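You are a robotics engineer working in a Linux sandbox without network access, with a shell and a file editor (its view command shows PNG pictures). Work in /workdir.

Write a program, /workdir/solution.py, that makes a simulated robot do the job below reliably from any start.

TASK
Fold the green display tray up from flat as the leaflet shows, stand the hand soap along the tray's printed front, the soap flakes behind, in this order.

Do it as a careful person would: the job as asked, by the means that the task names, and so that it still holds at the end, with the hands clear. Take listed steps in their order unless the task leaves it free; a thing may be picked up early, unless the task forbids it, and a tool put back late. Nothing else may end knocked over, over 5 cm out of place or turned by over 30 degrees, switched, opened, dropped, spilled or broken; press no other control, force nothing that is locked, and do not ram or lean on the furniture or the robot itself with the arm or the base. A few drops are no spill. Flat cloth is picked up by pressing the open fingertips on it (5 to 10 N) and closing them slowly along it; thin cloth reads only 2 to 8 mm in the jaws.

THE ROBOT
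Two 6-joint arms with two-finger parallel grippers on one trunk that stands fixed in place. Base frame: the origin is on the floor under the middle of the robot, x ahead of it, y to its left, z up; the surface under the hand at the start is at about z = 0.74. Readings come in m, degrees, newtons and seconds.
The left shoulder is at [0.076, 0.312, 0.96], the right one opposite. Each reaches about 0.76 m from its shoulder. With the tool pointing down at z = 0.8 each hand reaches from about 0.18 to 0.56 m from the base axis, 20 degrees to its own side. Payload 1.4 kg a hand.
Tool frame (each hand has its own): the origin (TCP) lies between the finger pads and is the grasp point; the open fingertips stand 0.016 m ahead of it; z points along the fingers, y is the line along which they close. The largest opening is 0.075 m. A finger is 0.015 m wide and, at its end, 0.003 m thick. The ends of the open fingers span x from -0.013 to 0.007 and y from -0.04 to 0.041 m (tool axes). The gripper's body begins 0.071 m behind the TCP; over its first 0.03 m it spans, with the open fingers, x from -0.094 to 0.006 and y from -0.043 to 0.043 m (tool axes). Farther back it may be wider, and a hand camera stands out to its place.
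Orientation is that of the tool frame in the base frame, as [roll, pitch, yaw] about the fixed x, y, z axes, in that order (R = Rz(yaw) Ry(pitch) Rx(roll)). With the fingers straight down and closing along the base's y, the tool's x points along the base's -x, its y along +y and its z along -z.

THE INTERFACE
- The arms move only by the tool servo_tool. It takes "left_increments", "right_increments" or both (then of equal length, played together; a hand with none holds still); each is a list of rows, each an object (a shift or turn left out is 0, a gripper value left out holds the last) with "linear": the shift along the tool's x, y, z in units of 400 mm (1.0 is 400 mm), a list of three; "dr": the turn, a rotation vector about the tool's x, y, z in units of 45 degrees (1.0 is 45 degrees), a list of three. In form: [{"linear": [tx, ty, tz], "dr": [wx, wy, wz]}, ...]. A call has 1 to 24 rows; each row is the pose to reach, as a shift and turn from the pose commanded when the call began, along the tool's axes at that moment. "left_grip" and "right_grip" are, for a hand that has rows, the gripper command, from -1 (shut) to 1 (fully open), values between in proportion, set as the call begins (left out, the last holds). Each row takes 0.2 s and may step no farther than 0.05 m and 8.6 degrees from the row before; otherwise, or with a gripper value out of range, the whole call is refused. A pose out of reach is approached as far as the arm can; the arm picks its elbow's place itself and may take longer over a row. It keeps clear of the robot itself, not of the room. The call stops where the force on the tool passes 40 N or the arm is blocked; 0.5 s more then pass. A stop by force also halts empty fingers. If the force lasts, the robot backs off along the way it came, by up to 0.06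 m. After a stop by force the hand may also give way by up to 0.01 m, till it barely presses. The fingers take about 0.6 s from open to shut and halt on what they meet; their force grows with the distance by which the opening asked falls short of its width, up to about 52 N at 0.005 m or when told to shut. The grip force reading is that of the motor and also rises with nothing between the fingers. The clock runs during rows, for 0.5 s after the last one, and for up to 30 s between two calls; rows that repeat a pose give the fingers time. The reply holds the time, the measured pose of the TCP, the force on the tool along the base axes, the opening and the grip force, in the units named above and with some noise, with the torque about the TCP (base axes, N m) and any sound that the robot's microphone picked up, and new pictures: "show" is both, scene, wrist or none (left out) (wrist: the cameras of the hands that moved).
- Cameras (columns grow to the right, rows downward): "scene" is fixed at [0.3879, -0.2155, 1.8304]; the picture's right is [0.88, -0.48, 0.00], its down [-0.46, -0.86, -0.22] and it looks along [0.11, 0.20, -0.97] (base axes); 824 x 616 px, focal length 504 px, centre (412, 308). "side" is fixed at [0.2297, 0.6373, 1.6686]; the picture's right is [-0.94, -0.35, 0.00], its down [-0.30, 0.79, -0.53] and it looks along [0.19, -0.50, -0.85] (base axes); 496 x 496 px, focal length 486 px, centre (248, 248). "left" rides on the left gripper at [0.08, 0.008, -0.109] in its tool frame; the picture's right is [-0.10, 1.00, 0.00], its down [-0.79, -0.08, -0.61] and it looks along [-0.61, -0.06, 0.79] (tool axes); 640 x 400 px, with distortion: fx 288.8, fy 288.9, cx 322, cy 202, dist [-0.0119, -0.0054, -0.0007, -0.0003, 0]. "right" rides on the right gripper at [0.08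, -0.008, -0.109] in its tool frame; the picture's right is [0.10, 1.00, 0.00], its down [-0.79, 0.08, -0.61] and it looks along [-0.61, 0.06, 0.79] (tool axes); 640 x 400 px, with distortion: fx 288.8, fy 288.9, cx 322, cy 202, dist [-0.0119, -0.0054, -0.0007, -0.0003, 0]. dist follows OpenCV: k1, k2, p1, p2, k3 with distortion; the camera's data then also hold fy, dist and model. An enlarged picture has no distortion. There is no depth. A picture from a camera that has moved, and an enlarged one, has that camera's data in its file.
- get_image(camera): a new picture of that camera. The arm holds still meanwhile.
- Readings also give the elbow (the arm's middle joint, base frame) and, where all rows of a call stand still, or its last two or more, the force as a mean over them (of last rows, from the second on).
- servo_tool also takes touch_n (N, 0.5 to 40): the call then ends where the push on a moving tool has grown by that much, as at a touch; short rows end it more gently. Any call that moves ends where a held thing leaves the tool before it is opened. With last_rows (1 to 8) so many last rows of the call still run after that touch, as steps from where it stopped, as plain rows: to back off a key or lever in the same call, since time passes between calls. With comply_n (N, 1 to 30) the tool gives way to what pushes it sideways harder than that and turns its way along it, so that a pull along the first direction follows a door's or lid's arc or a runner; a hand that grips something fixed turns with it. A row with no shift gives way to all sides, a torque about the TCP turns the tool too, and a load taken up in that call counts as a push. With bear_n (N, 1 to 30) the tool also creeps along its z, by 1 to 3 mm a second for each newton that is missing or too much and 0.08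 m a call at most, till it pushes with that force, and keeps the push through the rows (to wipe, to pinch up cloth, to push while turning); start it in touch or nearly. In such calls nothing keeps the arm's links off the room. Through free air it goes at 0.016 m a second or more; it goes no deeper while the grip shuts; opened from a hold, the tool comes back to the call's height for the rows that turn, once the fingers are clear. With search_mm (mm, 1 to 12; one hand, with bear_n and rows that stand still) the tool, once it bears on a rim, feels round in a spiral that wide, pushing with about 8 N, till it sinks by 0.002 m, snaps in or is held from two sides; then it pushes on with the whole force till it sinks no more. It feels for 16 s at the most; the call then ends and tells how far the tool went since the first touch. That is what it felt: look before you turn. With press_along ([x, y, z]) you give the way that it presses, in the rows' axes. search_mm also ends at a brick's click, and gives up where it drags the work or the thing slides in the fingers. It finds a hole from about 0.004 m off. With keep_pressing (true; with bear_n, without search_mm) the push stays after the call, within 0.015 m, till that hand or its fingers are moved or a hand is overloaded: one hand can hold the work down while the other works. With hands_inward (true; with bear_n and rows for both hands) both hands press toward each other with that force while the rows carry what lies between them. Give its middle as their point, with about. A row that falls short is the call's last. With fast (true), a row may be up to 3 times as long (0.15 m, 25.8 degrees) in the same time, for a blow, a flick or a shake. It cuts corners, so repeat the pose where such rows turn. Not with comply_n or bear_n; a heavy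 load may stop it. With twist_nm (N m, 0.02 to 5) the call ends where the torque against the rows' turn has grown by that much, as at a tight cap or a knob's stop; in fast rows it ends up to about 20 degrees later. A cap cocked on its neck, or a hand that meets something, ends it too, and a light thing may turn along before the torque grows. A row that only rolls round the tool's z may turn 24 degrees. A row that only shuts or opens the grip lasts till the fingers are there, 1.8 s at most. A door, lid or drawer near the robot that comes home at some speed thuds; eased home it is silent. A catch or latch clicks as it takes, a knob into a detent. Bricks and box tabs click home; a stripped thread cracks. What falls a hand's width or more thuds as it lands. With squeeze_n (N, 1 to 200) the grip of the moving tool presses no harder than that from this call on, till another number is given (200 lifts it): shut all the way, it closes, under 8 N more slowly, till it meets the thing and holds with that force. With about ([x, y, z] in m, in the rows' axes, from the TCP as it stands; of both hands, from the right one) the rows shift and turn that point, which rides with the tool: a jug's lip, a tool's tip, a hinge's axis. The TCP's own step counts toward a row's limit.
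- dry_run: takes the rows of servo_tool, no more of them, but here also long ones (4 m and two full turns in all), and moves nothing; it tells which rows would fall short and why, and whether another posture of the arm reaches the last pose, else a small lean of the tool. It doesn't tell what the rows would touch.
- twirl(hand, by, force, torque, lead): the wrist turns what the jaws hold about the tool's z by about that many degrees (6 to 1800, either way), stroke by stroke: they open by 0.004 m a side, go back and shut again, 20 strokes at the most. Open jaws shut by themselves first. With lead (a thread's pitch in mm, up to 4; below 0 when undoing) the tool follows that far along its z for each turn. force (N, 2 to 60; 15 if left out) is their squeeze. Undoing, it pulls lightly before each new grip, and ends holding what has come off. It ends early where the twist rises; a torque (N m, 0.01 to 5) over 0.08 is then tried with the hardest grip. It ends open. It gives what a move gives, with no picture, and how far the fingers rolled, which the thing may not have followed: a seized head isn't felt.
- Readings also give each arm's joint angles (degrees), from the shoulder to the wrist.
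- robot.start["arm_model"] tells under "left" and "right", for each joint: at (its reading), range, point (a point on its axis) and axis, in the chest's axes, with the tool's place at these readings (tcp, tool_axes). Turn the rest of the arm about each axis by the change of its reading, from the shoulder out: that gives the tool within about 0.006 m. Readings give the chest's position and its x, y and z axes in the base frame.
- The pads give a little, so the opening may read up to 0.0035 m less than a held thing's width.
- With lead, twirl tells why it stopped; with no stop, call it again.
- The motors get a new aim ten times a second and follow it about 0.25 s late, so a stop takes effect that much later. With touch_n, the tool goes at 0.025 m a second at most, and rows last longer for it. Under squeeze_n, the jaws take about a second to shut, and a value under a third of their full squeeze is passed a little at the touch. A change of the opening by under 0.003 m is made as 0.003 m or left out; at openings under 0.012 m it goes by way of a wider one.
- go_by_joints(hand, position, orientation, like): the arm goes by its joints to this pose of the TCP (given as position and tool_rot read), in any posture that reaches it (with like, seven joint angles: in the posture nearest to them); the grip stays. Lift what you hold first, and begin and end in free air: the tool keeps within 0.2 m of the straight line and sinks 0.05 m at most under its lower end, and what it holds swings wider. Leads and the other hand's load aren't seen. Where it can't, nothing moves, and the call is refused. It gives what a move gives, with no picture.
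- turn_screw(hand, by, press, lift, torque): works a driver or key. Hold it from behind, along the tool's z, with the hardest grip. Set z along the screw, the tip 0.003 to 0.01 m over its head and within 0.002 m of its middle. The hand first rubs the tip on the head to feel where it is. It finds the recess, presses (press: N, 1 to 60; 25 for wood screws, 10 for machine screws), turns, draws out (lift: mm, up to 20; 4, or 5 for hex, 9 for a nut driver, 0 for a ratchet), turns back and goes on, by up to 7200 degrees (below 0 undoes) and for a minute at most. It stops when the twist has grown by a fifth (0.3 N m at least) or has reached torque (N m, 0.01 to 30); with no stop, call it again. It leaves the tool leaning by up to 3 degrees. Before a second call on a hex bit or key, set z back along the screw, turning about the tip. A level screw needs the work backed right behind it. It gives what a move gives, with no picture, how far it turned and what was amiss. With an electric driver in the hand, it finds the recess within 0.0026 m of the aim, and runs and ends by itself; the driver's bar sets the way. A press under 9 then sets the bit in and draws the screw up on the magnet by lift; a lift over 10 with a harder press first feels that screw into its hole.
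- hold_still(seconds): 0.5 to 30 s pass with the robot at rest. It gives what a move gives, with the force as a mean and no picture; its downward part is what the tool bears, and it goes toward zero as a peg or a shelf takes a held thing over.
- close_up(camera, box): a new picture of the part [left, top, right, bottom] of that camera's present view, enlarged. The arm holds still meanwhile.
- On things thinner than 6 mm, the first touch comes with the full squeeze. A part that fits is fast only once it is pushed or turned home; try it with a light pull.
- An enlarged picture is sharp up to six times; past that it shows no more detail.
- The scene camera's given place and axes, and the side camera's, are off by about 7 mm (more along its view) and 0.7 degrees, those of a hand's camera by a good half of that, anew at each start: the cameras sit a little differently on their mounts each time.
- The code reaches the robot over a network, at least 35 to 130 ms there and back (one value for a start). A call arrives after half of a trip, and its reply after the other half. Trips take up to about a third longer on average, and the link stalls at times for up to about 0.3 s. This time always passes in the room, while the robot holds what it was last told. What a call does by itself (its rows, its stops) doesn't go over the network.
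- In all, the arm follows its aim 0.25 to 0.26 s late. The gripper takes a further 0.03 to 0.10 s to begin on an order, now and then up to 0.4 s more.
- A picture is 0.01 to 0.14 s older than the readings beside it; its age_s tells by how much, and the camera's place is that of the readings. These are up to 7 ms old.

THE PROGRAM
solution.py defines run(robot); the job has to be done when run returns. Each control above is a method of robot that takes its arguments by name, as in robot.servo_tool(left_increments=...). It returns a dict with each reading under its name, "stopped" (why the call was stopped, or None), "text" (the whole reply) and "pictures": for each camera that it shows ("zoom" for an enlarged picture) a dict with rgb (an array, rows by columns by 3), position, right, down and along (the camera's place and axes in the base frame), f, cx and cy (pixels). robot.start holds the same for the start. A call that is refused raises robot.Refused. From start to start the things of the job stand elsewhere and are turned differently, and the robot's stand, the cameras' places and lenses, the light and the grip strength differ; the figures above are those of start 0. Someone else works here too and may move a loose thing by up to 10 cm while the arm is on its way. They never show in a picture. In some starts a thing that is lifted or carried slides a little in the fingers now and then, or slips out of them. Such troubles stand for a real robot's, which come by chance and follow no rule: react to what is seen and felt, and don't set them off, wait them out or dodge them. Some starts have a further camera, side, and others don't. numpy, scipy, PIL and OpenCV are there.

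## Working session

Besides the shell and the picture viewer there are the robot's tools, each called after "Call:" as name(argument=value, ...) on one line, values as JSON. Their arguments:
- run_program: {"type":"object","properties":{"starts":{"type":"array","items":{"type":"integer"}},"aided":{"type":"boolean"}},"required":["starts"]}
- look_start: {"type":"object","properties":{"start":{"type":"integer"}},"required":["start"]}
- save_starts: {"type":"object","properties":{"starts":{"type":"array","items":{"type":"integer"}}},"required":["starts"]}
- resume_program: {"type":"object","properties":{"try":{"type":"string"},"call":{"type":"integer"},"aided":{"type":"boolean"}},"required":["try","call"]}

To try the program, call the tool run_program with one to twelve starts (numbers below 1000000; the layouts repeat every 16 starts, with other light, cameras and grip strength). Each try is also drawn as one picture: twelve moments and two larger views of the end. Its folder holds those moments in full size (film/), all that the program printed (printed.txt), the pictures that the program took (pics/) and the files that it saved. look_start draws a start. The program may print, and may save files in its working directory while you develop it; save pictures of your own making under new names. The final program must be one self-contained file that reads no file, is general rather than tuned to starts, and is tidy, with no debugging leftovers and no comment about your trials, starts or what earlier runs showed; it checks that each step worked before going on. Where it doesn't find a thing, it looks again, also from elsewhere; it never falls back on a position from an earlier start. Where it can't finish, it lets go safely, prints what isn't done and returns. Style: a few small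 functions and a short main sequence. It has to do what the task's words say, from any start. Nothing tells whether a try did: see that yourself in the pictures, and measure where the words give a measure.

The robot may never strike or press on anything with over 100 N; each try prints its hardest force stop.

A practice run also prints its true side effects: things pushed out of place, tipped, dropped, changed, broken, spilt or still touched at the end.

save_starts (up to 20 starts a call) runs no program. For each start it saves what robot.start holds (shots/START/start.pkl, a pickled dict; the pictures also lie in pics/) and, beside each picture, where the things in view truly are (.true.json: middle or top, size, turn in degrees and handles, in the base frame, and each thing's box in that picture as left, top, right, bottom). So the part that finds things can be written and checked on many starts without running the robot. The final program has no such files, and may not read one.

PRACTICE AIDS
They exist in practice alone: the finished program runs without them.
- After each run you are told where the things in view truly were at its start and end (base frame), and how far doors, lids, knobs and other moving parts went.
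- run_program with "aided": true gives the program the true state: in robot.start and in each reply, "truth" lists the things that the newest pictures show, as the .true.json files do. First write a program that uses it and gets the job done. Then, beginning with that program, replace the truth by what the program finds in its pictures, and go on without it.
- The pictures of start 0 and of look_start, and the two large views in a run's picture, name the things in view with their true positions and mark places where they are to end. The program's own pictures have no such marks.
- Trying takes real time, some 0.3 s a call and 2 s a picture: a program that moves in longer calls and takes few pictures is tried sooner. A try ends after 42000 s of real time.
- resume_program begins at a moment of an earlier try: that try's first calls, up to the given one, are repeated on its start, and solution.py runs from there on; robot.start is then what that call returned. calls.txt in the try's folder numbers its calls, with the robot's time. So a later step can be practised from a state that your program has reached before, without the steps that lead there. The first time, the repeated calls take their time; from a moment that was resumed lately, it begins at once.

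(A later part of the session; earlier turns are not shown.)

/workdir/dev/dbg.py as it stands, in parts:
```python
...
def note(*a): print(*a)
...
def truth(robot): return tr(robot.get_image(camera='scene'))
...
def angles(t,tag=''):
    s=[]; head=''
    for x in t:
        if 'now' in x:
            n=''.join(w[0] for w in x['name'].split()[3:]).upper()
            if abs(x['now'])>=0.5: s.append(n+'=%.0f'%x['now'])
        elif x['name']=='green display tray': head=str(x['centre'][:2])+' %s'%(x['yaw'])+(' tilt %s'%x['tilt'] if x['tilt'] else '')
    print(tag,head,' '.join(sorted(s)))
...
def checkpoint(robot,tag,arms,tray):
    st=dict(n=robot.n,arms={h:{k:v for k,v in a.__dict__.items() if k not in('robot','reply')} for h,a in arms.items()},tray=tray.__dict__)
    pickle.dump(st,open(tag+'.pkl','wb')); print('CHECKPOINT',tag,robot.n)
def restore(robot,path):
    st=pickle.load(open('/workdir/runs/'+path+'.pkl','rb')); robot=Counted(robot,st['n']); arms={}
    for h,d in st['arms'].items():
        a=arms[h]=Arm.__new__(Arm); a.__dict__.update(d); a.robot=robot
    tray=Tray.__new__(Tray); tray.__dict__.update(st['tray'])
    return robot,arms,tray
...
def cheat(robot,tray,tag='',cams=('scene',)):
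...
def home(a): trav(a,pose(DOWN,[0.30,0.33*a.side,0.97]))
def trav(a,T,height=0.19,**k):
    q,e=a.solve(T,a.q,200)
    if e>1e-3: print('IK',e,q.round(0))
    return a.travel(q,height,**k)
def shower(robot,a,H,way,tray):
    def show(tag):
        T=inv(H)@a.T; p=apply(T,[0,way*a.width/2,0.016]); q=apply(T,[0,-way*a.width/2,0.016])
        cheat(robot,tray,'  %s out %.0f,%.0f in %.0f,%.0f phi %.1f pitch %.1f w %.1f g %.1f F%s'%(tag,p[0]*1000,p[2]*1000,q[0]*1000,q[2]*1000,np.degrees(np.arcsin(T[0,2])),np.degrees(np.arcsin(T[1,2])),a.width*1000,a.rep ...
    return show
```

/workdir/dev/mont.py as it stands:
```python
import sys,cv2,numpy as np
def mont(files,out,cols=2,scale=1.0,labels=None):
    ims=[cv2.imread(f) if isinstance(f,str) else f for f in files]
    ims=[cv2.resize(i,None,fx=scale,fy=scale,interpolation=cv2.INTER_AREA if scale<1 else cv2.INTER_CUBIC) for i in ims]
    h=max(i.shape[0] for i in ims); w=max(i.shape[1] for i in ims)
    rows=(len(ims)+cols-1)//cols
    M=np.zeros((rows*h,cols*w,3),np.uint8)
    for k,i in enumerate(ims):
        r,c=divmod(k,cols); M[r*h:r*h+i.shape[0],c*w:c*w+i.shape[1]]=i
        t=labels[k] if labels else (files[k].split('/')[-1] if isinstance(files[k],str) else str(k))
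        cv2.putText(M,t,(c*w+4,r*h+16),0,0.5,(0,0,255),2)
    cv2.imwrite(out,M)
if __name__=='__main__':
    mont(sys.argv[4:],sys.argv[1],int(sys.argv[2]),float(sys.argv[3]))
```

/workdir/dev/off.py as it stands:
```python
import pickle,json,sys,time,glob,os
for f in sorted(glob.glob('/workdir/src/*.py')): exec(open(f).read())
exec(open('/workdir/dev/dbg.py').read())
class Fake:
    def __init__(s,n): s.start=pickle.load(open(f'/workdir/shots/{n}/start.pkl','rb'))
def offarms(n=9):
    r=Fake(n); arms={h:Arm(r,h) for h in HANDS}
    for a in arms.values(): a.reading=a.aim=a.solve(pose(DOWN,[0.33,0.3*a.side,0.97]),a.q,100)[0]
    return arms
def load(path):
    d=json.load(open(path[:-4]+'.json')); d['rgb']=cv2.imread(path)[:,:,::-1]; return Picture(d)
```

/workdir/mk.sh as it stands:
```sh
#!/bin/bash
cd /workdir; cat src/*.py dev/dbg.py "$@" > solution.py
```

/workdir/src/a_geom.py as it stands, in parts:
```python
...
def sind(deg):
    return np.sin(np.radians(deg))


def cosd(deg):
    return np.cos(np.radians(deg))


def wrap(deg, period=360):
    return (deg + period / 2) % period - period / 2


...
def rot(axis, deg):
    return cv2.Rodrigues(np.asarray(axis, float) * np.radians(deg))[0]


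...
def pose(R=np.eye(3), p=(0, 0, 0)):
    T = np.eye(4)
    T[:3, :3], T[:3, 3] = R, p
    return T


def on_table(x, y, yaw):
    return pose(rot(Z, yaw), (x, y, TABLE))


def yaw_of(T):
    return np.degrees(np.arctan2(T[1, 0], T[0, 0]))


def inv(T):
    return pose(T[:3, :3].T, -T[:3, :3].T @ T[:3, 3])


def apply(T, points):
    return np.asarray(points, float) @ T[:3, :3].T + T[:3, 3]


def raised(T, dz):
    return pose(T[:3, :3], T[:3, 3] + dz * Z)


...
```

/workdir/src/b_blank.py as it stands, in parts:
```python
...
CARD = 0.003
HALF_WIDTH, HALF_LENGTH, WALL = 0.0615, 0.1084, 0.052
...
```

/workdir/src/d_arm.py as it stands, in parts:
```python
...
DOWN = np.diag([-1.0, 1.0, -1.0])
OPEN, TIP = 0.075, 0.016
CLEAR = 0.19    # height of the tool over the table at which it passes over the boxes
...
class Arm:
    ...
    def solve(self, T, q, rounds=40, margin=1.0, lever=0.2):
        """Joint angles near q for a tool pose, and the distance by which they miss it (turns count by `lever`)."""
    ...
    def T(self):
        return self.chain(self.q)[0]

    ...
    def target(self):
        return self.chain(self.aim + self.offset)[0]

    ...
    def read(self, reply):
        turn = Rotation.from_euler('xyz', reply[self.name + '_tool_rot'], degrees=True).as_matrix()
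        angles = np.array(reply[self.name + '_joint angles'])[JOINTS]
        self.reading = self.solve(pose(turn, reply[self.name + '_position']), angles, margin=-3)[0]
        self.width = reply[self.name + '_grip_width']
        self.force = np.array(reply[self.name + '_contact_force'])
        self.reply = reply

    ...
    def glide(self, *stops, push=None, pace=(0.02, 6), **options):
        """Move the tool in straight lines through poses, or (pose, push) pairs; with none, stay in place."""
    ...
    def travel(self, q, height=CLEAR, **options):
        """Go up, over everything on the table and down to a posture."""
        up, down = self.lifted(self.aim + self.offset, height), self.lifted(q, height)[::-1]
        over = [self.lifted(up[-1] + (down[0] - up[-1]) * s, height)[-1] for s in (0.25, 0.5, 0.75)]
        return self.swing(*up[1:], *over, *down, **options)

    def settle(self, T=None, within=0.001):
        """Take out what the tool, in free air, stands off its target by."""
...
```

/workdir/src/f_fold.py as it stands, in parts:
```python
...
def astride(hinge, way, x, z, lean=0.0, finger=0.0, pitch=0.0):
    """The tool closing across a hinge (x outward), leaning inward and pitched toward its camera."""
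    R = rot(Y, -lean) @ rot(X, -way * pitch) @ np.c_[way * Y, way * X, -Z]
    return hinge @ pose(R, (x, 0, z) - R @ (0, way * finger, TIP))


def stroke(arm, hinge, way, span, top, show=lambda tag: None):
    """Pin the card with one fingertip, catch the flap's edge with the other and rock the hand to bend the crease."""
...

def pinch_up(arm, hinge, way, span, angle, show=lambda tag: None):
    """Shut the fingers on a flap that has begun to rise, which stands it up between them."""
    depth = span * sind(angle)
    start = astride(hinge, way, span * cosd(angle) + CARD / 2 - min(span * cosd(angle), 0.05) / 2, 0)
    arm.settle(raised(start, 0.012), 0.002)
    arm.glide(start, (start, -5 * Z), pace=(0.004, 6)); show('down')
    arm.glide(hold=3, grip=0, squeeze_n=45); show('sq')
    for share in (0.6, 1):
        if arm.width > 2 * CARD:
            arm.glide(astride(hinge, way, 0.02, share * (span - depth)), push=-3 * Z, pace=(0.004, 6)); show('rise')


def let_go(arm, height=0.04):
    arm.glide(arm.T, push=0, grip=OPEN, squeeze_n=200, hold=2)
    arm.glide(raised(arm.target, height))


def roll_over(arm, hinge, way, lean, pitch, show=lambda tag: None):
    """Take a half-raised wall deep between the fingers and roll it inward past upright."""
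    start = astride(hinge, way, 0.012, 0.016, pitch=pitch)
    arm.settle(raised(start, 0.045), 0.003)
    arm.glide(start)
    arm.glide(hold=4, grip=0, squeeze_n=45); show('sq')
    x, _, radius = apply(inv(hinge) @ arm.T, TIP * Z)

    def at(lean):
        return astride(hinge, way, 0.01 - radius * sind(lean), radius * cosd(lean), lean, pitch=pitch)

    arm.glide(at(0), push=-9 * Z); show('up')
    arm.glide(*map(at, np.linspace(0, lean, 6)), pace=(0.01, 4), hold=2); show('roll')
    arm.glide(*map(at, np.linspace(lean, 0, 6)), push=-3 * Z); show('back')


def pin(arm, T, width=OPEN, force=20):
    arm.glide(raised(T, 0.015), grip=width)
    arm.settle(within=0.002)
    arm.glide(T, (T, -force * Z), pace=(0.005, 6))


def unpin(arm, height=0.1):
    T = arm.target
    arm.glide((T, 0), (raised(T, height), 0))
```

```bash
cd /workdir; cat > dev/sim2.py <<'E'
# quasi-static 2D model of an end flap pushed by two fingers (mm, degrees); x outward from the outer hinge, z up from it
import numpy as np, cv2
from scipy.optimize import minimize
Ls=np.array([52.9,6.8,50.3]); K=np.array([5.6,5.3,5.3])  # N mm/deg
S=[np.linspace(0,l,int(l/0.7)+1)[1:] for l in Ls]
def pts(th):
    a=np.radians(np.cumsum(th)); p=np.zeros(2); out=[]
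    for k in range(3):
        d=np.array([np.cos(a[k]),np.sin(a[k])]); out.append(p+S[k][:,None]*d); p=p+Ls[k]*d
    return np.vstack(out)
def frame(h):
    x,z,lean,w=h; l=np.radians(lean)
    return np.array([x,z]),np.array([np.cos(l),np.sin(l)]),np.array([-np.sin(l),np.cos(l)]),w
def local(P,h,side):
    o,ex,ez,w=frame(h); d=P-o   # o: inner fingertip's pad corner
    y=d@ex; z=d@ez
    return (np.c_[-y,z] if side==0 else np.c_[y-w,z])
nb=np.array([np.cos(np.radians(17.6)),-np.sin(np.radians(17.6))])
def sd(Q):
    a=-Q[:,0]; b=-Q[:,1]; c=(Q-[3.5,0])@nb
    d=np.maximum(np.maximum(a,b),c)
    m=(a>0)&(b>0); d=np.where(m,np.hypot(a,b),d)
    m=(Q[:,0]>3.5)&((Q-[3.5,0])@[-nb[1],nb[0]]<0); d=np.where(m,np.hypot(Q[:,0]-3.5,Q[:,1]),d)
    return d-1.5
def run(path,mu=0.6,rest=(0,7,7),err=(0,0),n=25,draw=None,verbose=True):
    th=np.array(rest,float); mx=(th+5)/0.55; KP=6.
    H=[np.array(a)+(np.array(b)-a)*s for a,b in zip(path,path[1:]) for s in np.linspace(0,1,n+1)[1:]]
    hp=np.array(path[0],float)+[*err,0,0]; N=[0,0]; log=[]
    for i,h in enumerate(H):
        h=h+[*err,0,0]; Qp=[local(pts(th),hp,s) for s in (0,1)]
        for it in range(2):
            def E(t):
                P=pts(t); r=np.maximum(0,0.55*mx-5); t0=np.minimum(t,mx); ex=np.maximum(t-mx,0)
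                e=(0.5*K*(t0-r)**2+K*((mx-r)*ex+0.225*ex**2)).sum()*np.pi/180
                for s in (0,1):
                    Q=local(P,h,s); e+=0.5*KP*(np.minimum(sd(Q),0)**2).sum()
                    e+=mu*(N[s]*np.sqrt(((Q-Qp[s])**2).sum(1)+0.0025)).sum()
                e+=0.5*KP*(np.minimum(P[:,1]-np.where(P[:,0]<0,1.5,0),0)[[len(S[0])-1,-1]]**2).sum()
                e+=2*(np.maximum(t-[100,120,120],0)**2).sum()*0.2+0.5*((t-th)**2).sum()*0.02
                return e
            t=minimize(E,th if it==0 else t,method='BFGS',options=dict(gtol=1e-3)).x
            N=[0.5*N[s]+0.5*KP*np.maximum(-sd(local(pts(t),h,s)),0) for s in (0,1)]
        th=t; mx=np.maximum(mx,th); hp=h
        log.append((h,th.copy(),N[0].sum(),N[1].sum()))
        if verbose and (i+1)%n==0: print(h.round(0),th.round(0),'N %.1f %.1f'%(N[0].sum(),N[1].sum()))
    if draw:
        ims=[]
        for h,t,_,_ in log[n-1::n]:
            im=np.full((260,320,3),255,np.uint8); px=lambda P:(np.array(P)*[1.5,-1.5]+[110,240]).astype(np.int32)
            cv2.polylines(im,[px(np.vstack([[-70,0],[0,0],pts(t)]))],0,(0,140,0),4)
            o,ex,ez,w=frame(h)
            for sg,y0 in ((-1,0),(1,w)):
                cv2.fillPoly(im,[px([o+ex*(y0+sg*a)+ez*b for a,b in ((0,0),(3.5,0),(26,70),(0,70))])],(60,60,60))
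            ims.append(im)
        while len(ims)%5: ims.append(ims[0]*0+255)
        cv2.imwrite(draw,np.vstack([np.hstack(ims[k:k+5]) for k in range(0,len(ims),5)]))
    return log
if __name__=='__main__':
    path=[(120,1,-45,0),(92,1,-45,0),(72,30,-45,0),(45,58,-40,0),(15,66,-35,0),(5,64,-35,45),(-20,58,-20,45),(-30,42,-10,42),(-25,25,0,34),(-18,14,0,22),(-8.5,14,0,10)]
    for mu in (0.3,0.8): print(mu); run(path,mu,draw='/workdir/v/a.png' if mu==0.8 else '/workdir/v/b.png')
E
time python3 dev/sim2.py; python3 dev/mont.py v/a.png 1 1 v/b.png v/a.png
```

```text
0.3
[ 92.   1. -45.   0.] [ 6. 12. 11.] N 0.7 0.0
[ 72.  30. -45.   0.] [22. 16. 15.] N 0.8 0.0
[ 45.  58. -40.   0.] [49. 15. 13.] N 2.0 0.0
[ 15.  66. -35.   0.] [75. 17. 13.] N 3.4 0.0
[  5.  64. -35.  45.] [84. 19. 13.] N 5.2 0.0
[-20.  58. -20.  45.] [105.  32.  15.] N 9.2 0.0
[-30.  42. -10.  42.] [76. 70. 55.] N 4.3 0.2
[-25.  25.   0.  34.] [82. 79. 70.] N 5.4 2.3
[-18.  14.   0.  22.] [87. 86. 79.] N 5.4 3.8
[-8. 14.  0. 10.] [90. 87. 92.] N 7.4 9.0
0.8
[ 92.   1. -45.   0.] [ 4. 13. 13.] N 1.5 0.0
[ 72.  30. -45.   0.] [21. 17. 16.] N 1.2 0.0
[ 45.  58. -40.   0.] [49. 14. 12.] N 1.7 0.0
[ 15.  66. -35.   0.] [70. 29. 19.] N 5.6 0.0
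[  5.  64. -35.  45.] [76. 40. 23.] N 7.7 0.0
[-20.  58. -20.  45.] [97. 51. 24.] N 10.5 0.0
[-30.  42. -10.  42.] [102.  79.  41.] N 10.4 0.0
[-25.  25.   0.  34.] [82. 82. 66.] N 5.0 0.9
[-18.  14.   0.  22.] [87. 90. 75.] N 5.3 2.9
[-8. 14.  0. 10.] [90. 86. 94.] N 8.3 10.6
real	0m6.726s
user	0m6.729s
sys	0m0.088s
```

View /workdir/v/a.png

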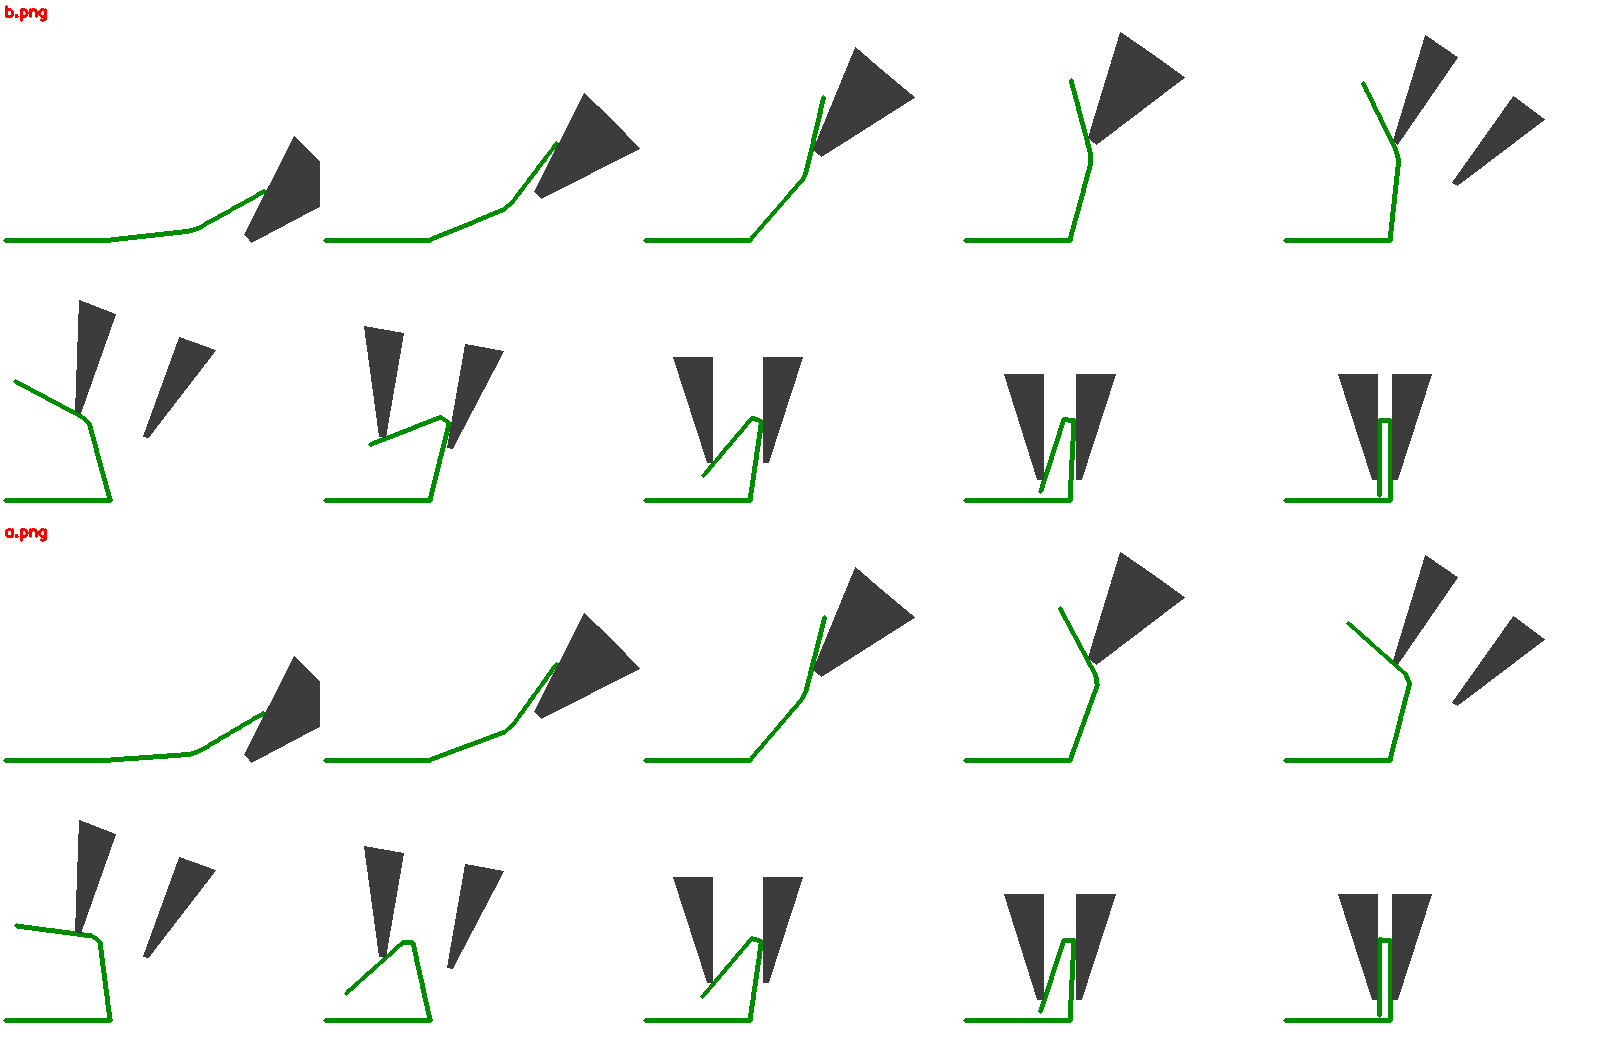

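```bash
cd /workdir; python3 - <<'E'
s=open('src/f_fold.py').read()
old=s[s.index("def pinch_up("):s.index("def pin(")]
new='''def let_go(arm, height=0.04):
    arm.glide(arm.T, push=0, grip=0.05, squeeze_n=200, hold=2)
    arm.glide(arm.target @ pose(p=-height * Z))


def grip_wall(arm, hinge, way, angle, show=lambda tag: None):
    """Slip a finger under a wall that has begun to rise and shut the hand on its faces; tells the hand's lean."""
    lean, width = -np.clip(52 - angle, 5, 30), 0.045
    edge = WALL * np.array([cosd(angle), sind(angle)])
    depth = min(0.024, (edge[1] + 0.001) / cosd(lean))
    x, z = edge + depth * np.array([sind(lean), -cosd(lean)])
    under = astride(hinge, way, x + 0.012, z, lean, width / 2)
    above = under @ pose(p=-(depth + 0.012) * Z)
    arm.travel(arm.solve(above, arm.q)[0], 0.05, grip=width)
    arm.settle(within=0.002)
    arm.glide(under, astride(hinge, way, x + 0.001, z, lean, width / 2), pace=(0.008, 6)); show('under')
    arm.glide(hold=4, grip=0, squeeze_n=45); show('sq')
    return lean


def roll_wall(arm, hinge, way, start, top, show=lambda tag: None):
    """Roll the gripped wall inward past upright and back to where it stays by itself."""
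    x, _, z = apply(inv(hinge) @ arm.T, TIP * Z)
    radius = z / cosd(start)
    foot = x + radius * sind(start)

    def at(lean):
        return astride(hinge, way, foot - radius * sind(lean), radius * cosd(lean), lean)

    arm.glide(at(start), push=-9 * Z); show('up')
    arm.glide(*map(at, np.linspace(start, top, 9)), pace=(0.01, 5), hold=2); show('roll')
    arm.glide(*map(at, np.linspace(top, -15, 9)), push=-3 * Z); show('back')


def drag(arm, tray, goal, show=lambda tag: None):
    """Press two fingertips on the floor and slide the tray to a goal."""
    touch = pose(DOWN, (CARD + TIP) * Z)
    A, B = tray.T @ touch, on_table(*goal) @ touch
    arm.travel(arm.solve(raised(A, 0.03), arm.q)[0], grip=OPEN)
    pin(arm, A, force=12); show('pinned')
    pull = (B - A)[:3, 3]
    arm.glide(B, push=-12 * Z + 4 * pull / max(np.linalg.norm(pull), 0.02), pace=(0.01, 4)); show('moved')
    unpin(arm, 0.03)


'''
s=s.replace(old,new)
open('src/f_fold.py','w').write(s)
E
cat > dev/x8.py <<'E'
def run(robot):
    robot,arms,tray=restore(robot,'030_start9/cal')
    a=arms['right']; c=a.side
    def sh(tag): cheat(robot,tray,'%s hand %s %.1f F%s'%(tag,a.T[:3,3].round(3),wrap(yaw_of(a.T)+180),a.force))
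    drag(a,tray,(0.37,0.0,-28),sh); sh('dragged')
    checkpoint(robot,'drag',arms,tray)
    for s,top in ((-1,42),(1,48)):
        way=c*s; name=('wall',s)
        def hinge(u=0.06): return tray.T@pose(np.c_[s*X,s*Y,Z],(s*HALF_WIDTH,u*c,CARD))
        for k in range(6):
            th=tray.angles[name]
            if th>62: break
            show=shower(robot,a,hinge(),way,tray)
            if th<14:
                trav(a,astride(hinge(),way,0.02,0.04),0.09 if k==0 else 0,grip=OPEN); stroke(a,hinge(),way,WALL,16 if th<3 else 27)
            else:
                lean=grip_wall(a,hinge(),way,th,show); roll_wall(a,hinge(),way,lean,top,show); let_go(a)
            cheat(robot,tray,'',('scene',a.name))
    home(a); cheat(robot,tray,'',('scene','side')); checkpoint(robot,'walls',arms,tray)
E
./mk.sh dev/x8.py
```

```text
(no output)
```

Call:
resume_program(try="030_start9", call=26, aided=true)

```text
start 9: the program crashed; ended at 109 s after 48 calls; force stops 0; side effects: soap tray front is still touched; picture: runs/038_start9/film.png
truly, at the start (base frame, m): green display tray middle [0.363, 0.035, 0.741], turned -83.0 degrees; hand soap box middle [0.301, 0.449, 0.78], turned 45.0 degrees; hand soap box middle [0.436, 0.372, 0.78], turned 161.0 degrees; hand soap box middle [0.543, 0.295, 0.78], turned -22.0 degrees; soap flakes box middle [0.421, -0.271, 0.802], turned 110.0 degrees; soap flakes box middle [0.526, -0.168, 0.802], turned -174.0 degrees; green display tray right inner wall middle [0.386, -0.158, 0.741], turned to 0.0 degrees (shut 90.0, open 0.0); green display tray left inner wall middle [0.341, 0.227, 0.741], turned to 0.0 degrees (shut 90.0, open 0.0); green display tray right wall top middle [0.383, -0.129, 0.741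], turned to 0.0 degrees (shut 90.0, open 0.0); green display tray right front ear middle [0.293, -0.107, 0.741], turned to 0.0 degrees (shut 90.0, open 0.0); green display tray left wall top middle [0.344, 0.198, 0.741], turned to 0.0 degrees (shut 90.0, open 0.0); green display tray right outer wall middle [0.379, -0.1, 0.741], turned to 0.0 degrees (shut 90.0, open 0.0); green display tray left outer wall middle [0.348, 0.169, 0.741], turned to 0.0 degrees (shut 90.0, open 0.0)
truly, at the end (base frame, m): green display tray middle [0.395, 0.01, 0.743], turned -86.0 degrees; hand soap box middle [0.301, 0.449, 0.78], turned 45.0 degrees; hand soap box middle [0.436, 0.372, 0.78], turned 161.0 degrees; hand soap box middle [0.543, 0.295, 0.78], turned -22.0 degrees; soap flakes box middle [0.421, -0.271, 0.802], turned 110.0 degrees; soap flakes box middle [0.527, -0.17, 0.802], turned -173.0 degrees; green display tray front wall middle [0.31, 0.003, 0.756], turned to 30.6 degrees (shut 90.0, open 0.0); green display tray right front ear middle [0.321, -0.128, 0.754], turned to 0.0 degrees (shut 90.0, open 0.0); green display tray right outer wall middle [0.404, -0.125, 0.742], turned to 0.7 degrees (shut 90.0, open 0.0); green display tray right wall top middle [0.407, -0.155, 0.742], turned to 0.0 degrees (shut 90.0, open 0.0); green display tray right inner wall middle [0.409, -0.184, 0.742], turned to 0.0 degrees (shut 90.0, open 0.0); green display tray left front ear middle [0.302, 0.135, 0.757], turned to 0.0 degrees (shut 90.0, open 0.0); green display tray back wall middle [0.482, 0.016, 0.743], turned to 0.1 degrees (shut 90.0, open 0.0); green display tray right back ear middle [0.491, -0.116, 0.742], turned to 1.0 degrees (shut 90.0, open 0.0); green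 display tray left outer wall middle [0.385, 0.144, 0.744], turned to -0.0 degrees (shut 90.0, open 0.0); green display tray left wall top middle [0.382, 0.174, 0.745], turned to 0.0 degrees (shut 90.0, open 0.0)
truly, parts that move: green display tray right inner wall turns from 90 (shut) to 0 (open) degrees: 0 at the start, 0 to 0 on the way, 0 at the end; green display tray left inner wall turns from 90 (shut) to 0 (open) degrees: 0 at the start, 0 to 0 on the way, 0 at the end; green display tray right wall top turns from 90 (shut) to 0 (open) degrees: 0 at the start, 0 to 0 on the way, 0 at the end; green display tray right front ear turns from 90 (shut) to 0 (open) degrees: 0 at the start, 0 to 0 on the way, 0 at the end; green display tray left wall top turns from 90 (shut) to 0 (open) degrees: 0 at the start, 0 to 0 on the way, 0 at the end; green display tray right outer wall turns from 90 (shut) to 0 (open) degrees: 0 at the start, 0 to 0.7 on the way, 0.7 at the end; green display tray left outer wall turns from 90 (shut) to 0 (open) degrees: 0 at the start, 0 to 0.1 on the way, -0 at the end; green display tray left front ear turns from 90 (shut) to 0 (open) degrees: 0 at the start, 0 to 0 on the way, 0 at the end
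pinned hand [0.363 0.033 0.754] 6.7 F[ 0.9  0.6 15.4] [0.363, 0.035] -83.0 
moved hand [ 0.377 -0.005  0.755] -26.5 F[ 3.   6.4 11.4] [0.361, 0.008] -86.0 
dragged hand [ 0.372 -0.005  0.786] -28.3 F[-0.6 -0.9 -3.3] [0.361, 0.008] -86.0 
CHECKPOINT drag 35
 [0.36, 0.008] -86.0 FW=5
 [0.36, 0.008] -86.0 FW=13
 [0.359, 0.008] -86.0 FW=21
stop right None ["ow 8 (row 8: the arm would meet the robot's body; short by 0.011 m and 8.0 degrees)"]
  under out 35,3 in -3,27 phi -31.1 pitch -0.6 w 45.1 g 0.1 F[-3. -5.  3.] [0.366, 0.01] -84.0 FW=21
  sq out 10,20 in 6,22 phi -33.0 pitch -0.4 w 4.5 g 49.8 F[-2.  1.  4.] [0.395, 0.01] -86.0 FW=29 RBE=1 ROW=1
  up out 10,21 in 6,23 phi -30.8 pitch -1.1 w 4.5 g 49.7 F[-2.  2.  2.] [0.395, 0.01] -86.0 tilt 1 FW=31 RBE=1 ROW=1
Traceback (most recent call last):
  File "solution.py", line 743, in run
    lean=grip_wall(a,hinge(),way,th,show); roll_wall(a,hinge(),way,lean,top,show); let_go(a)
                                           ~~~~~~~~~^^^^^^^^^^^^^^^^^^^^^^^^^^^^^
  File "solution.py", line 625, in roll_wall
    arm.glide(*map(at, np.linspace(start, top, 9)), pace=(0.01, 5), hold=2); show('roll')
    ~~~~~~~~~^^^^^^^^^^^^^^^^^^^^^^^^^^^^^^^^^^^^^^^^^^^^^^^^^^^^^^^^^^^^^^
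  File "solution.py", line 477, in glide
    raise Trouble(f'the {self.name} arm cannot reach that far')
<run_path>.Trouble: the right arm cannot reach that far
```

```bash
cd /workdir; python3 - <<'E'
s=open('src/f_fold.py').read()
old=s[s.index("def grip_wall("):s.index("def drag(")]
new='''def most_lean(arm, at, limit):
    """The largest lean, up to a limit of either sign, for which the arm reaches at(lean) clear of the trunk."""
    q, best = arm.q, 0
    for lean in np.linspace(0, limit, 11):
        T = at(lean)
        q, miss = arm.solve(T, q, 60, margin=4)
        if miss > 0.001 or apply(T, -0.185 * Z)[0] < 0.195:
            break
        best = lean
    return best


def grip_wall(arm, hinge, way, angle, lean, show=lambda tag: None):
    """Slip a finger under a wall that has begun to rise and shut the hand on its faces."""
    edge = WALL * np.array([cosd(angle), sind(angle)])
    depth = min(0.024, edge[1] / cosd(lean))
    x, z = edge + depth * np.array([sind(lean), -cosd(lean)])
    near = min(0.03, depth * cosd(angle - lean) / sind(angle - lean) + 0.008)
    under = astride(hinge, way, x + 0.012, z, lean, 0.025)
    arm.travel(arm.solve(under @ pose(p=-(depth + 0.012) * Z), arm.q)[0], 0.05, grip=0.05)
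    arm.settle(within=0.002)
    arm.glide(under, pace=(0.008, 6))
    arm.glide(astride(hinge, way, x + 0.002, z, lean, near / 2), grip=near, hold=2); show('under')
    arm.glide(hold=4, grip=0, squeeze_n=45); show('sq')
    radius = WALL - depth
    arm.glide(astride(hinge, way, -radius * sind(lean), radius * cosd(lean), lean), push=-4 * Z, hold=3); show('up')


def roll_wall(arm, hinge, way, radius, start, top, show=lambda tag: None):
    """Roll the gripped wall inward past upright and back to where it stays by itself."""
    def at(lean):
        return astride(hinge, way, -radius * sind(lean), radius * cosd(lean), lean)

    top, back = most_lean(arm, at, top), most_lean(arm, at, -15)
    arm.glide(at(start), push=-2 * Z); show('carried')
    arm.glide((at(start), -9 * Z), *map(at, np.linspace(start, top, 9)), push=-9 * Z, pace=(0.01, 5), hold=2); show('roll')
    arm.glide(*map(at, np.linspace(top, back, 9)), push=-3 * Z); show('back')


'''
s=s.replace(old,new)
open('src/f_fold.py','w').write(s)
E
cat > dev/x8.py <<'E'
def run(robot):
    robot,arms,tray=restore(robot,'038_start9/drag')
    a=arms['right']; c=a.side
    for s in (-1,1):
        way=c*s; name=('wall',s)
        def hinge(T=None,u=0.06): return (tray.T if T is None else T)@pose(np.c_[s*X,s*Y,Z],(s*HALF_WIDTH,u*c,CARD))
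        for k in range(8):
            th=tray.angles[name]
            if th>62: break
            H=hinge(); show=shower(robot,a,H,way,tray)
            top=most_lean(a,lambda l: astride(H,way,-0.016,0,l,-0.03),45)
            out=most_lean(a,lambda l: astride(H,way,0.065,0.03,l,0.025),-20)
            print('top',top,'out',out)
            if th-out<40:
                trav(a,astride(H,way,0.02,0.06),0.09 if k==0 else 0,grip=OPEN); stroke(a,H,way,WALL,min(top,16+2*th))
            else:
                out=max(out,min(0,th-55)); grip_wall(a,H,way,th,out,show)
                r=apply(inv(H)@a.T,TIP*Z)[2]/cosd(out)
                H=hinge(on_table(0.37,0.0,-28)); show=shower(robot,a,H,way,tray)
                roll_wall(a,H,way,r,out,50,show); let_go(a)
            cheat(robot,tray,'',('scene',a.name))
    home(a); cheat(robot,tray,'',('scene','side')); checkpoint(robot,'walls',arms,tray)
E
./mk.sh dev/x8.py
```

```text
(no output)
```

Call:
resume_program(try="038_start9", call=35, aided=true)

```text
start 9: the program ran to its end; ended at 220 s after 108 calls; force stops 0; side effects: none; picture: runs/039_start9/film.png
truly, at the start (base frame, m): green display tray middle [0.363, 0.035, 0.741], turned -83.0 degrees; hand soap box middle [0.301, 0.449, 0.78], turned 45.0 degrees; hand soap box middle [0.436, 0.372, 0.78], turned 161.0 degrees; hand soap box middle [0.543, 0.295, 0.78], turned -22.0 degrees; soap flakes box middle [0.421, -0.271, 0.802], turned 110.0 degrees; soap flakes box middle [0.526, -0.168, 0.802], turned -174.0 degrees; green display tray right inner wall middle [0.386, -0.158, 0.741], turned to 0.0 degrees (shut 90.0, open 0.0); green display tray left inner wall middle [0.341, 0.227, 0.741], turned to 0.0 degrees (shut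 90.0, open 0.0); green display tray right wall top middle [0.383, -0.129, 0.741], turned to 0.0 degrees (shut 90.0, open 0.0); green display tray right front ear middle [0.293, -0.107, 0.741], turned to 0.0 degrees (shut 90.0, open 0.0); green display tray left wall top middle [0.344, 0.198, 0.741], turned to 0.0 degrees (shut 90.0, open 0.0); green display tray right outer wall middle [0.379, -0.1, 0.741], turned to 0.0 degrees (shut 90.0, open 0.0); green display tray left outer wall middle [0.348, 0.169, 0.741], turned to 0.0 degrees (shut 90.0, open 0.0)
truly, at the end (base frame, m): green display tray middle [0.379, -0.004, 0.741], turned -119.0 degrees; hand soap box middle [0.301, 0.449, 0.78], turned 45.0 degrees; hand soap box middle [0.436, 0.372, 0.78], turned 161.0 degrees; hand soap box middle [0.543, 0.295, 0.78], turned -22.0 degrees; soap flakes box middle [0.421, -0.271, 0.802], turned 110.0 degrees; soap flakes box middle [0.526, -0.17, 0.802], turned -173.0 degrees; green display tray left front ear middle [0.38, 0.146, 0.765], turned to -1.2 degrees (shut 90.0, open 0.0); green display tray right inner wall middle [0.286, -0.175, 0.742], turned to -0.0 degrees (shut 90.0, open 0.0); green display tray right back ear middle [0.377, -0.153, 0.766], turned to -1.2 degrees (shut 90.0, open 0.0); green display tray right wall top middle [0.3, -0.149, 0.742], turned to -0.0 degrees (shut 90.0, open 0.0); green display tray left inner wall middle [0.472, 0.167, 0.742], turned to 0.0 degrees (shut 90.0, open 0.0); green display tray right outer wall middle [0.314, -0.123, 0.742], turned to 0.1 degrees (shut 90.0, open 0.0); green display tray left wall top middle [0.458, 0.141, 0.742], turned to 0.0 degrees (shut 90.0, open 0.0); green display tray left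 outer wall middle [0.443, 0.115, 0.742], turned to 0.0 degrees (shut 90.0, open 0.0); green display tray right front ear middle [0.254, -0.087, 0.765], turned to -1.1 degrees (shut 90.0, open 0.0); green display tray front wall middle [0.317, 0.029, 0.767], turned to 71.5 degrees (shut 90.0, open 0.0)
truly, parts that move: green display tray right inner wall turns from 90 (shut) to 0 (open) degrees: 0 at the start, 0 to 0 on the way, -0 at the end; green display tray left inner wall turns from 90 (shut) to 0 (open) degrees: 0 at the start, 0 to 0 on the way, 0 at the end; green display tray right wall top turns from 90 (shut) to 0 (open) degrees: 0 at the start, 0 to 0 on the way, -0 at the end; green display tray right front ear turns from 90 (shut) to 0 (open) degrees: 0 at the start, -3.4 to 0 on the way, -1.1 at the end; green display tray left wall top turns from 90 (shut) to 0 (open) degrees: 0 at the start, 0 to 0 on the way, 0 at the end; green display tray right outer wall turns from 90 (shut) to 0 (open) degrees: 0 at the start, 0 to 0.5 on the way, 0.1 at the end; green display tray left outer wall turns from 90 (shut) to 0 (open) degrees: 0 at the start, 0 to 0.1 on the way, 0 at the end; green display tray left front ear turns from 90 (shut) to 0 (open) degrees: 0 at the start, -3.4 to 0 on the way, -1.2 at the end
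top 36.0 out -18.0
 [0.36, 0.008] -86.0 FW=5
top 36.0 out -18.0
 [0.363, 0.009] -85.0 FW=13
top 36.0 out -20.0
 [0.371, 0.011] -85.0 FW=24
top 31.5 out -20.0
  under out 43,-1 in 15,9 phi -19.8 pitch -0.1 w 29.4 g 0.0 F[-2. -1.  3.] [0.371, 0.011] -85.0 FW=24
  sq out 6,26 in 4,27 phi -26.1 pitch -0.3 w 2.2 g 50.0 F[-1. -0. 11.] [0.382, 0.017] -86.0 FW=63 ROW=0
  up out 6,28 in 4,29 phi -21.8 pitch -0.3 w 2.2 g 50.4 F[-0.  1. -1.] [0.378, 0.014] -85.0 FW=68
  carried out 6,29 in 4,29 phi -21.3 pitch -0.4 w 2.2 g 49.4 F[-1. -5.  3.] [0.383, -0.004] -118.0 tilt 1 BW=1 FW=67 ROW=0
  roll out -32,14 in -33,13 phi 47.5 pitch 0.4 w 2.2 g 50.5 F[-7. -3. 11.] [0.383, -0.005] -119.0 BW=1 FW=138 LFE=-3 RFE=-3
  back out 11,28 in 8,29 phi -14.5 pitch -0.2 w 2.2 g 49.9 F[1. 0. 6.] [0.374, -0.001] -119.0 BW=1 FW=76 LFE=-1 RFE=-1
 [0.374, -0.001] -119.0 BW=1 FW=73 LFE=-1 RFE=-1
top 45.0 out -20.0
 [0.373, 0.0] -119.0 BW=5 FW=72 RFE=-1
top 45.0 out -20.0
 [0.368, 0.004] -119.0 BW=14 FW=72 RFE=-1
top 45.0 out -20.0
 [0.364, 0.008] -120.0 BW=19 FW=72 RFE=-1
top 45.0 out -20.0
 [0.361, 0.011] -121.0 BW=29 FW=72 RFE=-1
top 45.0 out -20.0
  under out 40,3 in 13,13 phi -20.0 pitch 0.3 w 28.8 g 0.0 F[ 0. -1.  3.] [0.361, 0.011] -121.0 BW=29 FW=72 RFE=-1
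  sq out 11,26 in 9,27 phi -24.2 pitch 0.5 w 2.2 g 49.6 F[-1. -1.  9.] [0.358, 0.015] -122.0 BW=63 FW=72 RFE=-1
  up out 8,29 in 6,30 phi -22.3 pitch 0.8 w 2.2 g 50.0 F[8. 1. 3.] [0.358, 0.015] -122.0 BW=66 FW=72 RFE=-1
  carried out 5,29 in 3,30 phi -21.7 pitch 0.6 w 2.2 g 49.9 F[-10.  -4.   3.] [0.365, 0.008] -120.0 BW=67 FW=72 RFE=-1
  roll out -30,21 in -32,19 phi 49.4 pitch 0.6 w 1.9 g 49.5 F[-2.  1. 15.] [0.373, 0.001] -118.0 BW=139 FW=72 LBE=-5 LFE=-1 RBE=-5 RFE=-1
  back out 17,32 in 15,32 phi -13.3 pitch 0.2 w 1.9 g 50.2 F[-6. -4.  6.] [0.379, -0.004] -119.0 BW=76 FW=72 LBE=-1 LFE=-1 RBE=-1 RFE=-1
 [0.379, -0.004] -119.0 BW=74 FW=72 LBE=-1 LFE=-1 RBE=-1 RFE=-1
 [0.379, -0.004] -119.0 FW=72 LFE=-1 RBE=-1 RFE=-1
CHECKPOINT walls 143
```

```bash
cd /workdir; cat > dev/an8.py <<'E'
exec(open('/workdir/dev/off.py').read())
def things(n):
    t={}
    for f in glob.glob(f'/workdir/shots/{n}/pics/*.true.json'):
        d=json.load(open(f)); d=d['things'] if isinstance(d,dict) else d
        for x in d: t[x['name'],tuple(x['centre'])]=x
    return list(t.values())
if __name__=='__main__':
  for n in range(16):
    arms=offarms(n); out=[]
    for x in things(n):
        if 'box' not in x['name']: continue
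        c=np.array(x['centre']); h=x['size'][2]; best=None
        for lean,pitch in sorted(itertools.product((0,5,-5,10,-10,15,-15,20,-20,30,-30),(0,15,30,45,60,-15,-30)),key=lambda p:abs(p[0])*4+abs(p[1])):
            for a in arms.values():
                if np.hypot(c[0]-0.06,c[1]-0.3*a.side)>0.75: continue
                for flip in (0,180):
                    H=on_table(c[0],c[1],x['yaw']+flip-90)
                    T=astride(H,1,0,h-0.025,lean,0,pitch)
                    q,e=a.solve(T,a.q,50,margin=3)
                    if e<1e-3: best=(a.name[0],lean,pitch); break
                if best: break
            if best: break
        a=arms['left' if c[1]>0 else 'right']; r=c[:2]-[0.06,0.3*a.side]
        out.append('%s(%.2f,%.2f r%.2f a%+03.0f)%s'%(x['name'][0],c[0],c[1],np.hypot(*r),wrap(x['yaw']-np.degrees(np.arctan2(r[1],r[0])),180),'' if best and best[1:]==(0,0) else best))
    print(n,' '.join(out))
E
time python3 dev/an8.py
```

```text
0 h(0.68,0.29 r0.62 a+12)('l', 0, 45) h(0.48,0.30 r0.42 a-78) h(0.46,0.45 r0.43 a+07) s(0.41,-0.28 r0.35 a-77) s(0.63,-0.31 r0.57 a-26)('r', 0, 30)
1 h(0.24,0.42 r0.22 a+44) h(0.33,0.28 r0.27 a+00) h(0.53,0.37 r0.48 a-13) s(0.22,-0.22 r0.18 a-32) s(0.42,-0.24 r0.37 a-44)
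2 h(0.37,0.27 r0.32 a-79) h(0.57,0.32 r0.52 a+46)('l', 0, 15) h(0.27,0.35 r0.21 a+33) s(0.31,-0.49 r0.32 a-64) s(0.43,-0.39 r0.38 a-26)
3 h(0.33,0.13 r0.32 a+34) h(0.49,0.32 r0.44 a-75) h(0.41,0.24 r0.36 a+14) s(0.55,-0.44 r0.51 a+71) s(0.33,-0.47 r0.32 a+49)
4 h(0.30,0.24 r0.25 a+82) h(0.48,0.29 r0.42 a+37) h(0.28,0.13 r0.28 a-74) s(0.36,-0.47 r0.35 a+04) s(0.48,-0.44 r0.44 a-89)
5 h(0.56,0.49 r0.53 a-23)('l', 0, 15) h(0.67,0.39 r0.62 a+73)('l', 20, 0) h(0.62,0.28 r0.57 a+06)('l', 0, 30) s(0.45,-0.26 r0.39 a+75) s(0.70,-0.20 r0.65 a+88)('r', 30, 0)
6 h(0.40,0.41 r0.36 a-01) h(0.35,0.31 r0.29 a-83) h(0.60,0.11 r0.57 a-67)('l', 0, -30) s(0.31,-0.31 r0.25 a+40) s(0.44,-0.34 r0.38 a+08)
7 h(0.29,0.23 r0.24 a-84) h(0.39,0.28 r0.33 a+03) h(0.54,0.24 r0.48 a+43) s(0.33,-0.37 r0.28 a+22) s(0.55,-0.31 r0.49 a-78)
8 h(0.33,0.37 r0.28 a-47) h(0.49,0.28 r0.43 a-81) h(0.34,0.17 r0.31 a-10) s(0.32,-0.26 r0.26 a-04) s(0.49,-0.41 r0.45 a+85)
9 h(0.30,0.45 r0.28 a+13) h(0.44,0.37 r0.38 a-30) h(0.54,0.29 r0.48 a-21) s(0.42,-0.27 r0.36 a-75) s(0.53,-0.17 r0.48 a-10)('r', 0, 15)
10 h(0.45,0.44 r0.41 a+80) h(0.26,0.31 r0.20 a+14) h(0.41,0.23 r0.36 a-56) s(0.56,-0.04 r0.57 a+34)('r', 0, 30) s(0.33,-0.32 r0.27 a+40)
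11 h(0.42,0.41 r0.38 a+05) h(0.54,0.29 r0.48 a+44) h(0.64,0.24 r0.58 a-04)('l', 0, 30) s(0.34,-0.39 r0.30 a+58) s(0.49,-0.37 r0.43 a-43)
12 h(0.42,0.28 r0.36 a-41) h(0.55,0.21 r0.50 a+37)('l', 0, 15) h(0.56,0.12 r0.53 a-58)('l', 0, 15) s(0.48,-0.51 r0.47 a-10) s(0.54,-0.37 r0.49 a-48)('r', 0, 15)
13 h(0.63,0.33 r0.57 a+51)('l', 0, 30) h(0.40,0.35 r0.34 a-88) h(0.52,0.29 r0.46 a+27) s(0.39,-0.25 r0.33 a-48) s(0.71,-0.39 r0.66 a+86)('r', 30, 0)
14 h(0.28,0.32 r0.22 a-73) h(0.41,0.31 r0.35 a-37) h(0.57,0.06 r0.56 a+82)('l', 10, 0) s(0.42,-0.35 r0.36 a+27) s(0.51,-0.21 r0.46 a+66)
15 h(0.41,0.36 r0.35 a-61) h(0.72,0.38 r0.67 a+56)('l', -10, 60) h(0.56,0.34 r0.50 a-83) s(0.40,-0.23 r0.35 a-05) s(0.57,-0.24 r0.51 a+54)('r', 0, 15)
real	0m6.019s
user	0m5.886s
sys	0m0.185s
```

```bash
cd /workdir; cat > src/g_boxes.py <<'E'


# ---------------------------------------------------------------- the boxes

SIZES = {'soap': np.array([0.062, 0.052, 0.080]), 'flakes': np.array([0.094, 0.056, 0.125])}
SQUEEZE = 18


class Box:
    """A box's kind and where it is believed to stand: x, y and the yaw of its long side."""

    def __init__(self, kind, place):
        self.kind, self.size, self.place = kind, SIZES[kind], np.array(place, float)

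    @property
    def T(self):
        return on_table(*self.place)


def grasps(box):
    """Tool poses in the box's frame that close across its short side, the most upright first."""
    tilts = sorted(itertools.product((0, 10, -10, 20, -20, 30, -30), (0, 15, 30, 45, 60, -15)),
                   key=lambda tilt: 4 * abs(tilt[0]) + abs(tilt[1]))
    for (lean, pitch), turn in itertools.product(tilts, (90, -90)):
        yield astride(pose(rot(Z, turn)), 1, 0, box.size[2] - 0.025, lean, 0, pitch)


def move_box(arm, box, grasp, goal):
    A, B = box.T @ grasp, on_table(*goal) @ grasp
    arm.travel(arm.solve(A @ pose(p=-0.045 * Z), arm.q, 80)[0], grip=OPEN)
    arm.settle(within=0.002)
    arm.glide(A)
    arm.glide(hold=5, grip=0, squeeze_n=SQUEEZE); note('grip', arm.width, arm.force)
    arm.travel(arm.solve(raised(B, 0.015), arm.q, 80)[0], CLEAR + box.size[2] - 0.03); note('carried', arm.width, arm.force, arm.T[2, 3] - arm.target[2, 3])
    arm.glide(B, pace=(0.004, 6))
    arm.glide(hold=2, grip=OPEN, squeeze_n=200)
    arm.glide(B @ pose(p=-0.04 * Z))
    box.place = np.array(goal, float)
E
cat >> dev/dbg.py <<'E'
def true_boxes(robot):
    return [Box('soap' if 'hand' in x['name'] else 'flakes',[*x['centre'][:2],x['yaw']]) for x in truth(robot) if x['name'].endswith('box')]
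def shift(a,box,goal):
    for g in grasps(box):
        for flip in (0,180):
            G=[goal[0],goal[1],goal[2]+flip]
            if all(a.solve(T@g@pose(p=-d*Z),a.q,80,margin=3)[1]<1e-3 for T in (box.T,on_table(*G)) for d in (0,0.045)): return move_box(a,box,g,G)
    print('no grasp')
E
cat > dev/x9.py <<'E'
def run(robot):
    robot,arms,tray=restore(robot,'039_start9/walls')
    B=true_boxes(robot); near=lambda x,y: min(B,key=lambda b:np.hypot(b.place[0]-x,b.place[1]-y))
    L,R=arms['left'],arms['right']
    shift(L,near(0.3,0.45),(0.27,0.58,20)); shift(L,near(0.436,0.37),(0.40,0.56,20)); home(L)
    shift(R,near(0.42,-0.27),(0.30,-0.55,-30)); shift(R,near(0.526,-0.17),(0.44,-0.47,-30))
    a=R; s=1; way=-1; H=tray.T@pose(np.c_[s*X,s*Y,Z],(s*HALF_WIDTH,-0.06,CARD))
    trav(a,astride(H,way,0.02,0.09,-15))
    grip_wall(a,H,way,74,-15)
    H=on_table(0.38,0,0)@pose(np.c_[s*X,s*Y,Z],(s*HALF_WIDTH,-0.06,CARD))
    a.glide(astride(H,way,0.004,0.028,-8),push=-2*Z); let_go(a)
    home(a); cheat(robot,tray,'',('scene','side')); checkpoint(robot,'clear',arms,tray)
    print([(b.kind,b.place) for b in true_boxes(robot)])
E
./mk.sh dev/x9.py
```

```text
(no output)
```

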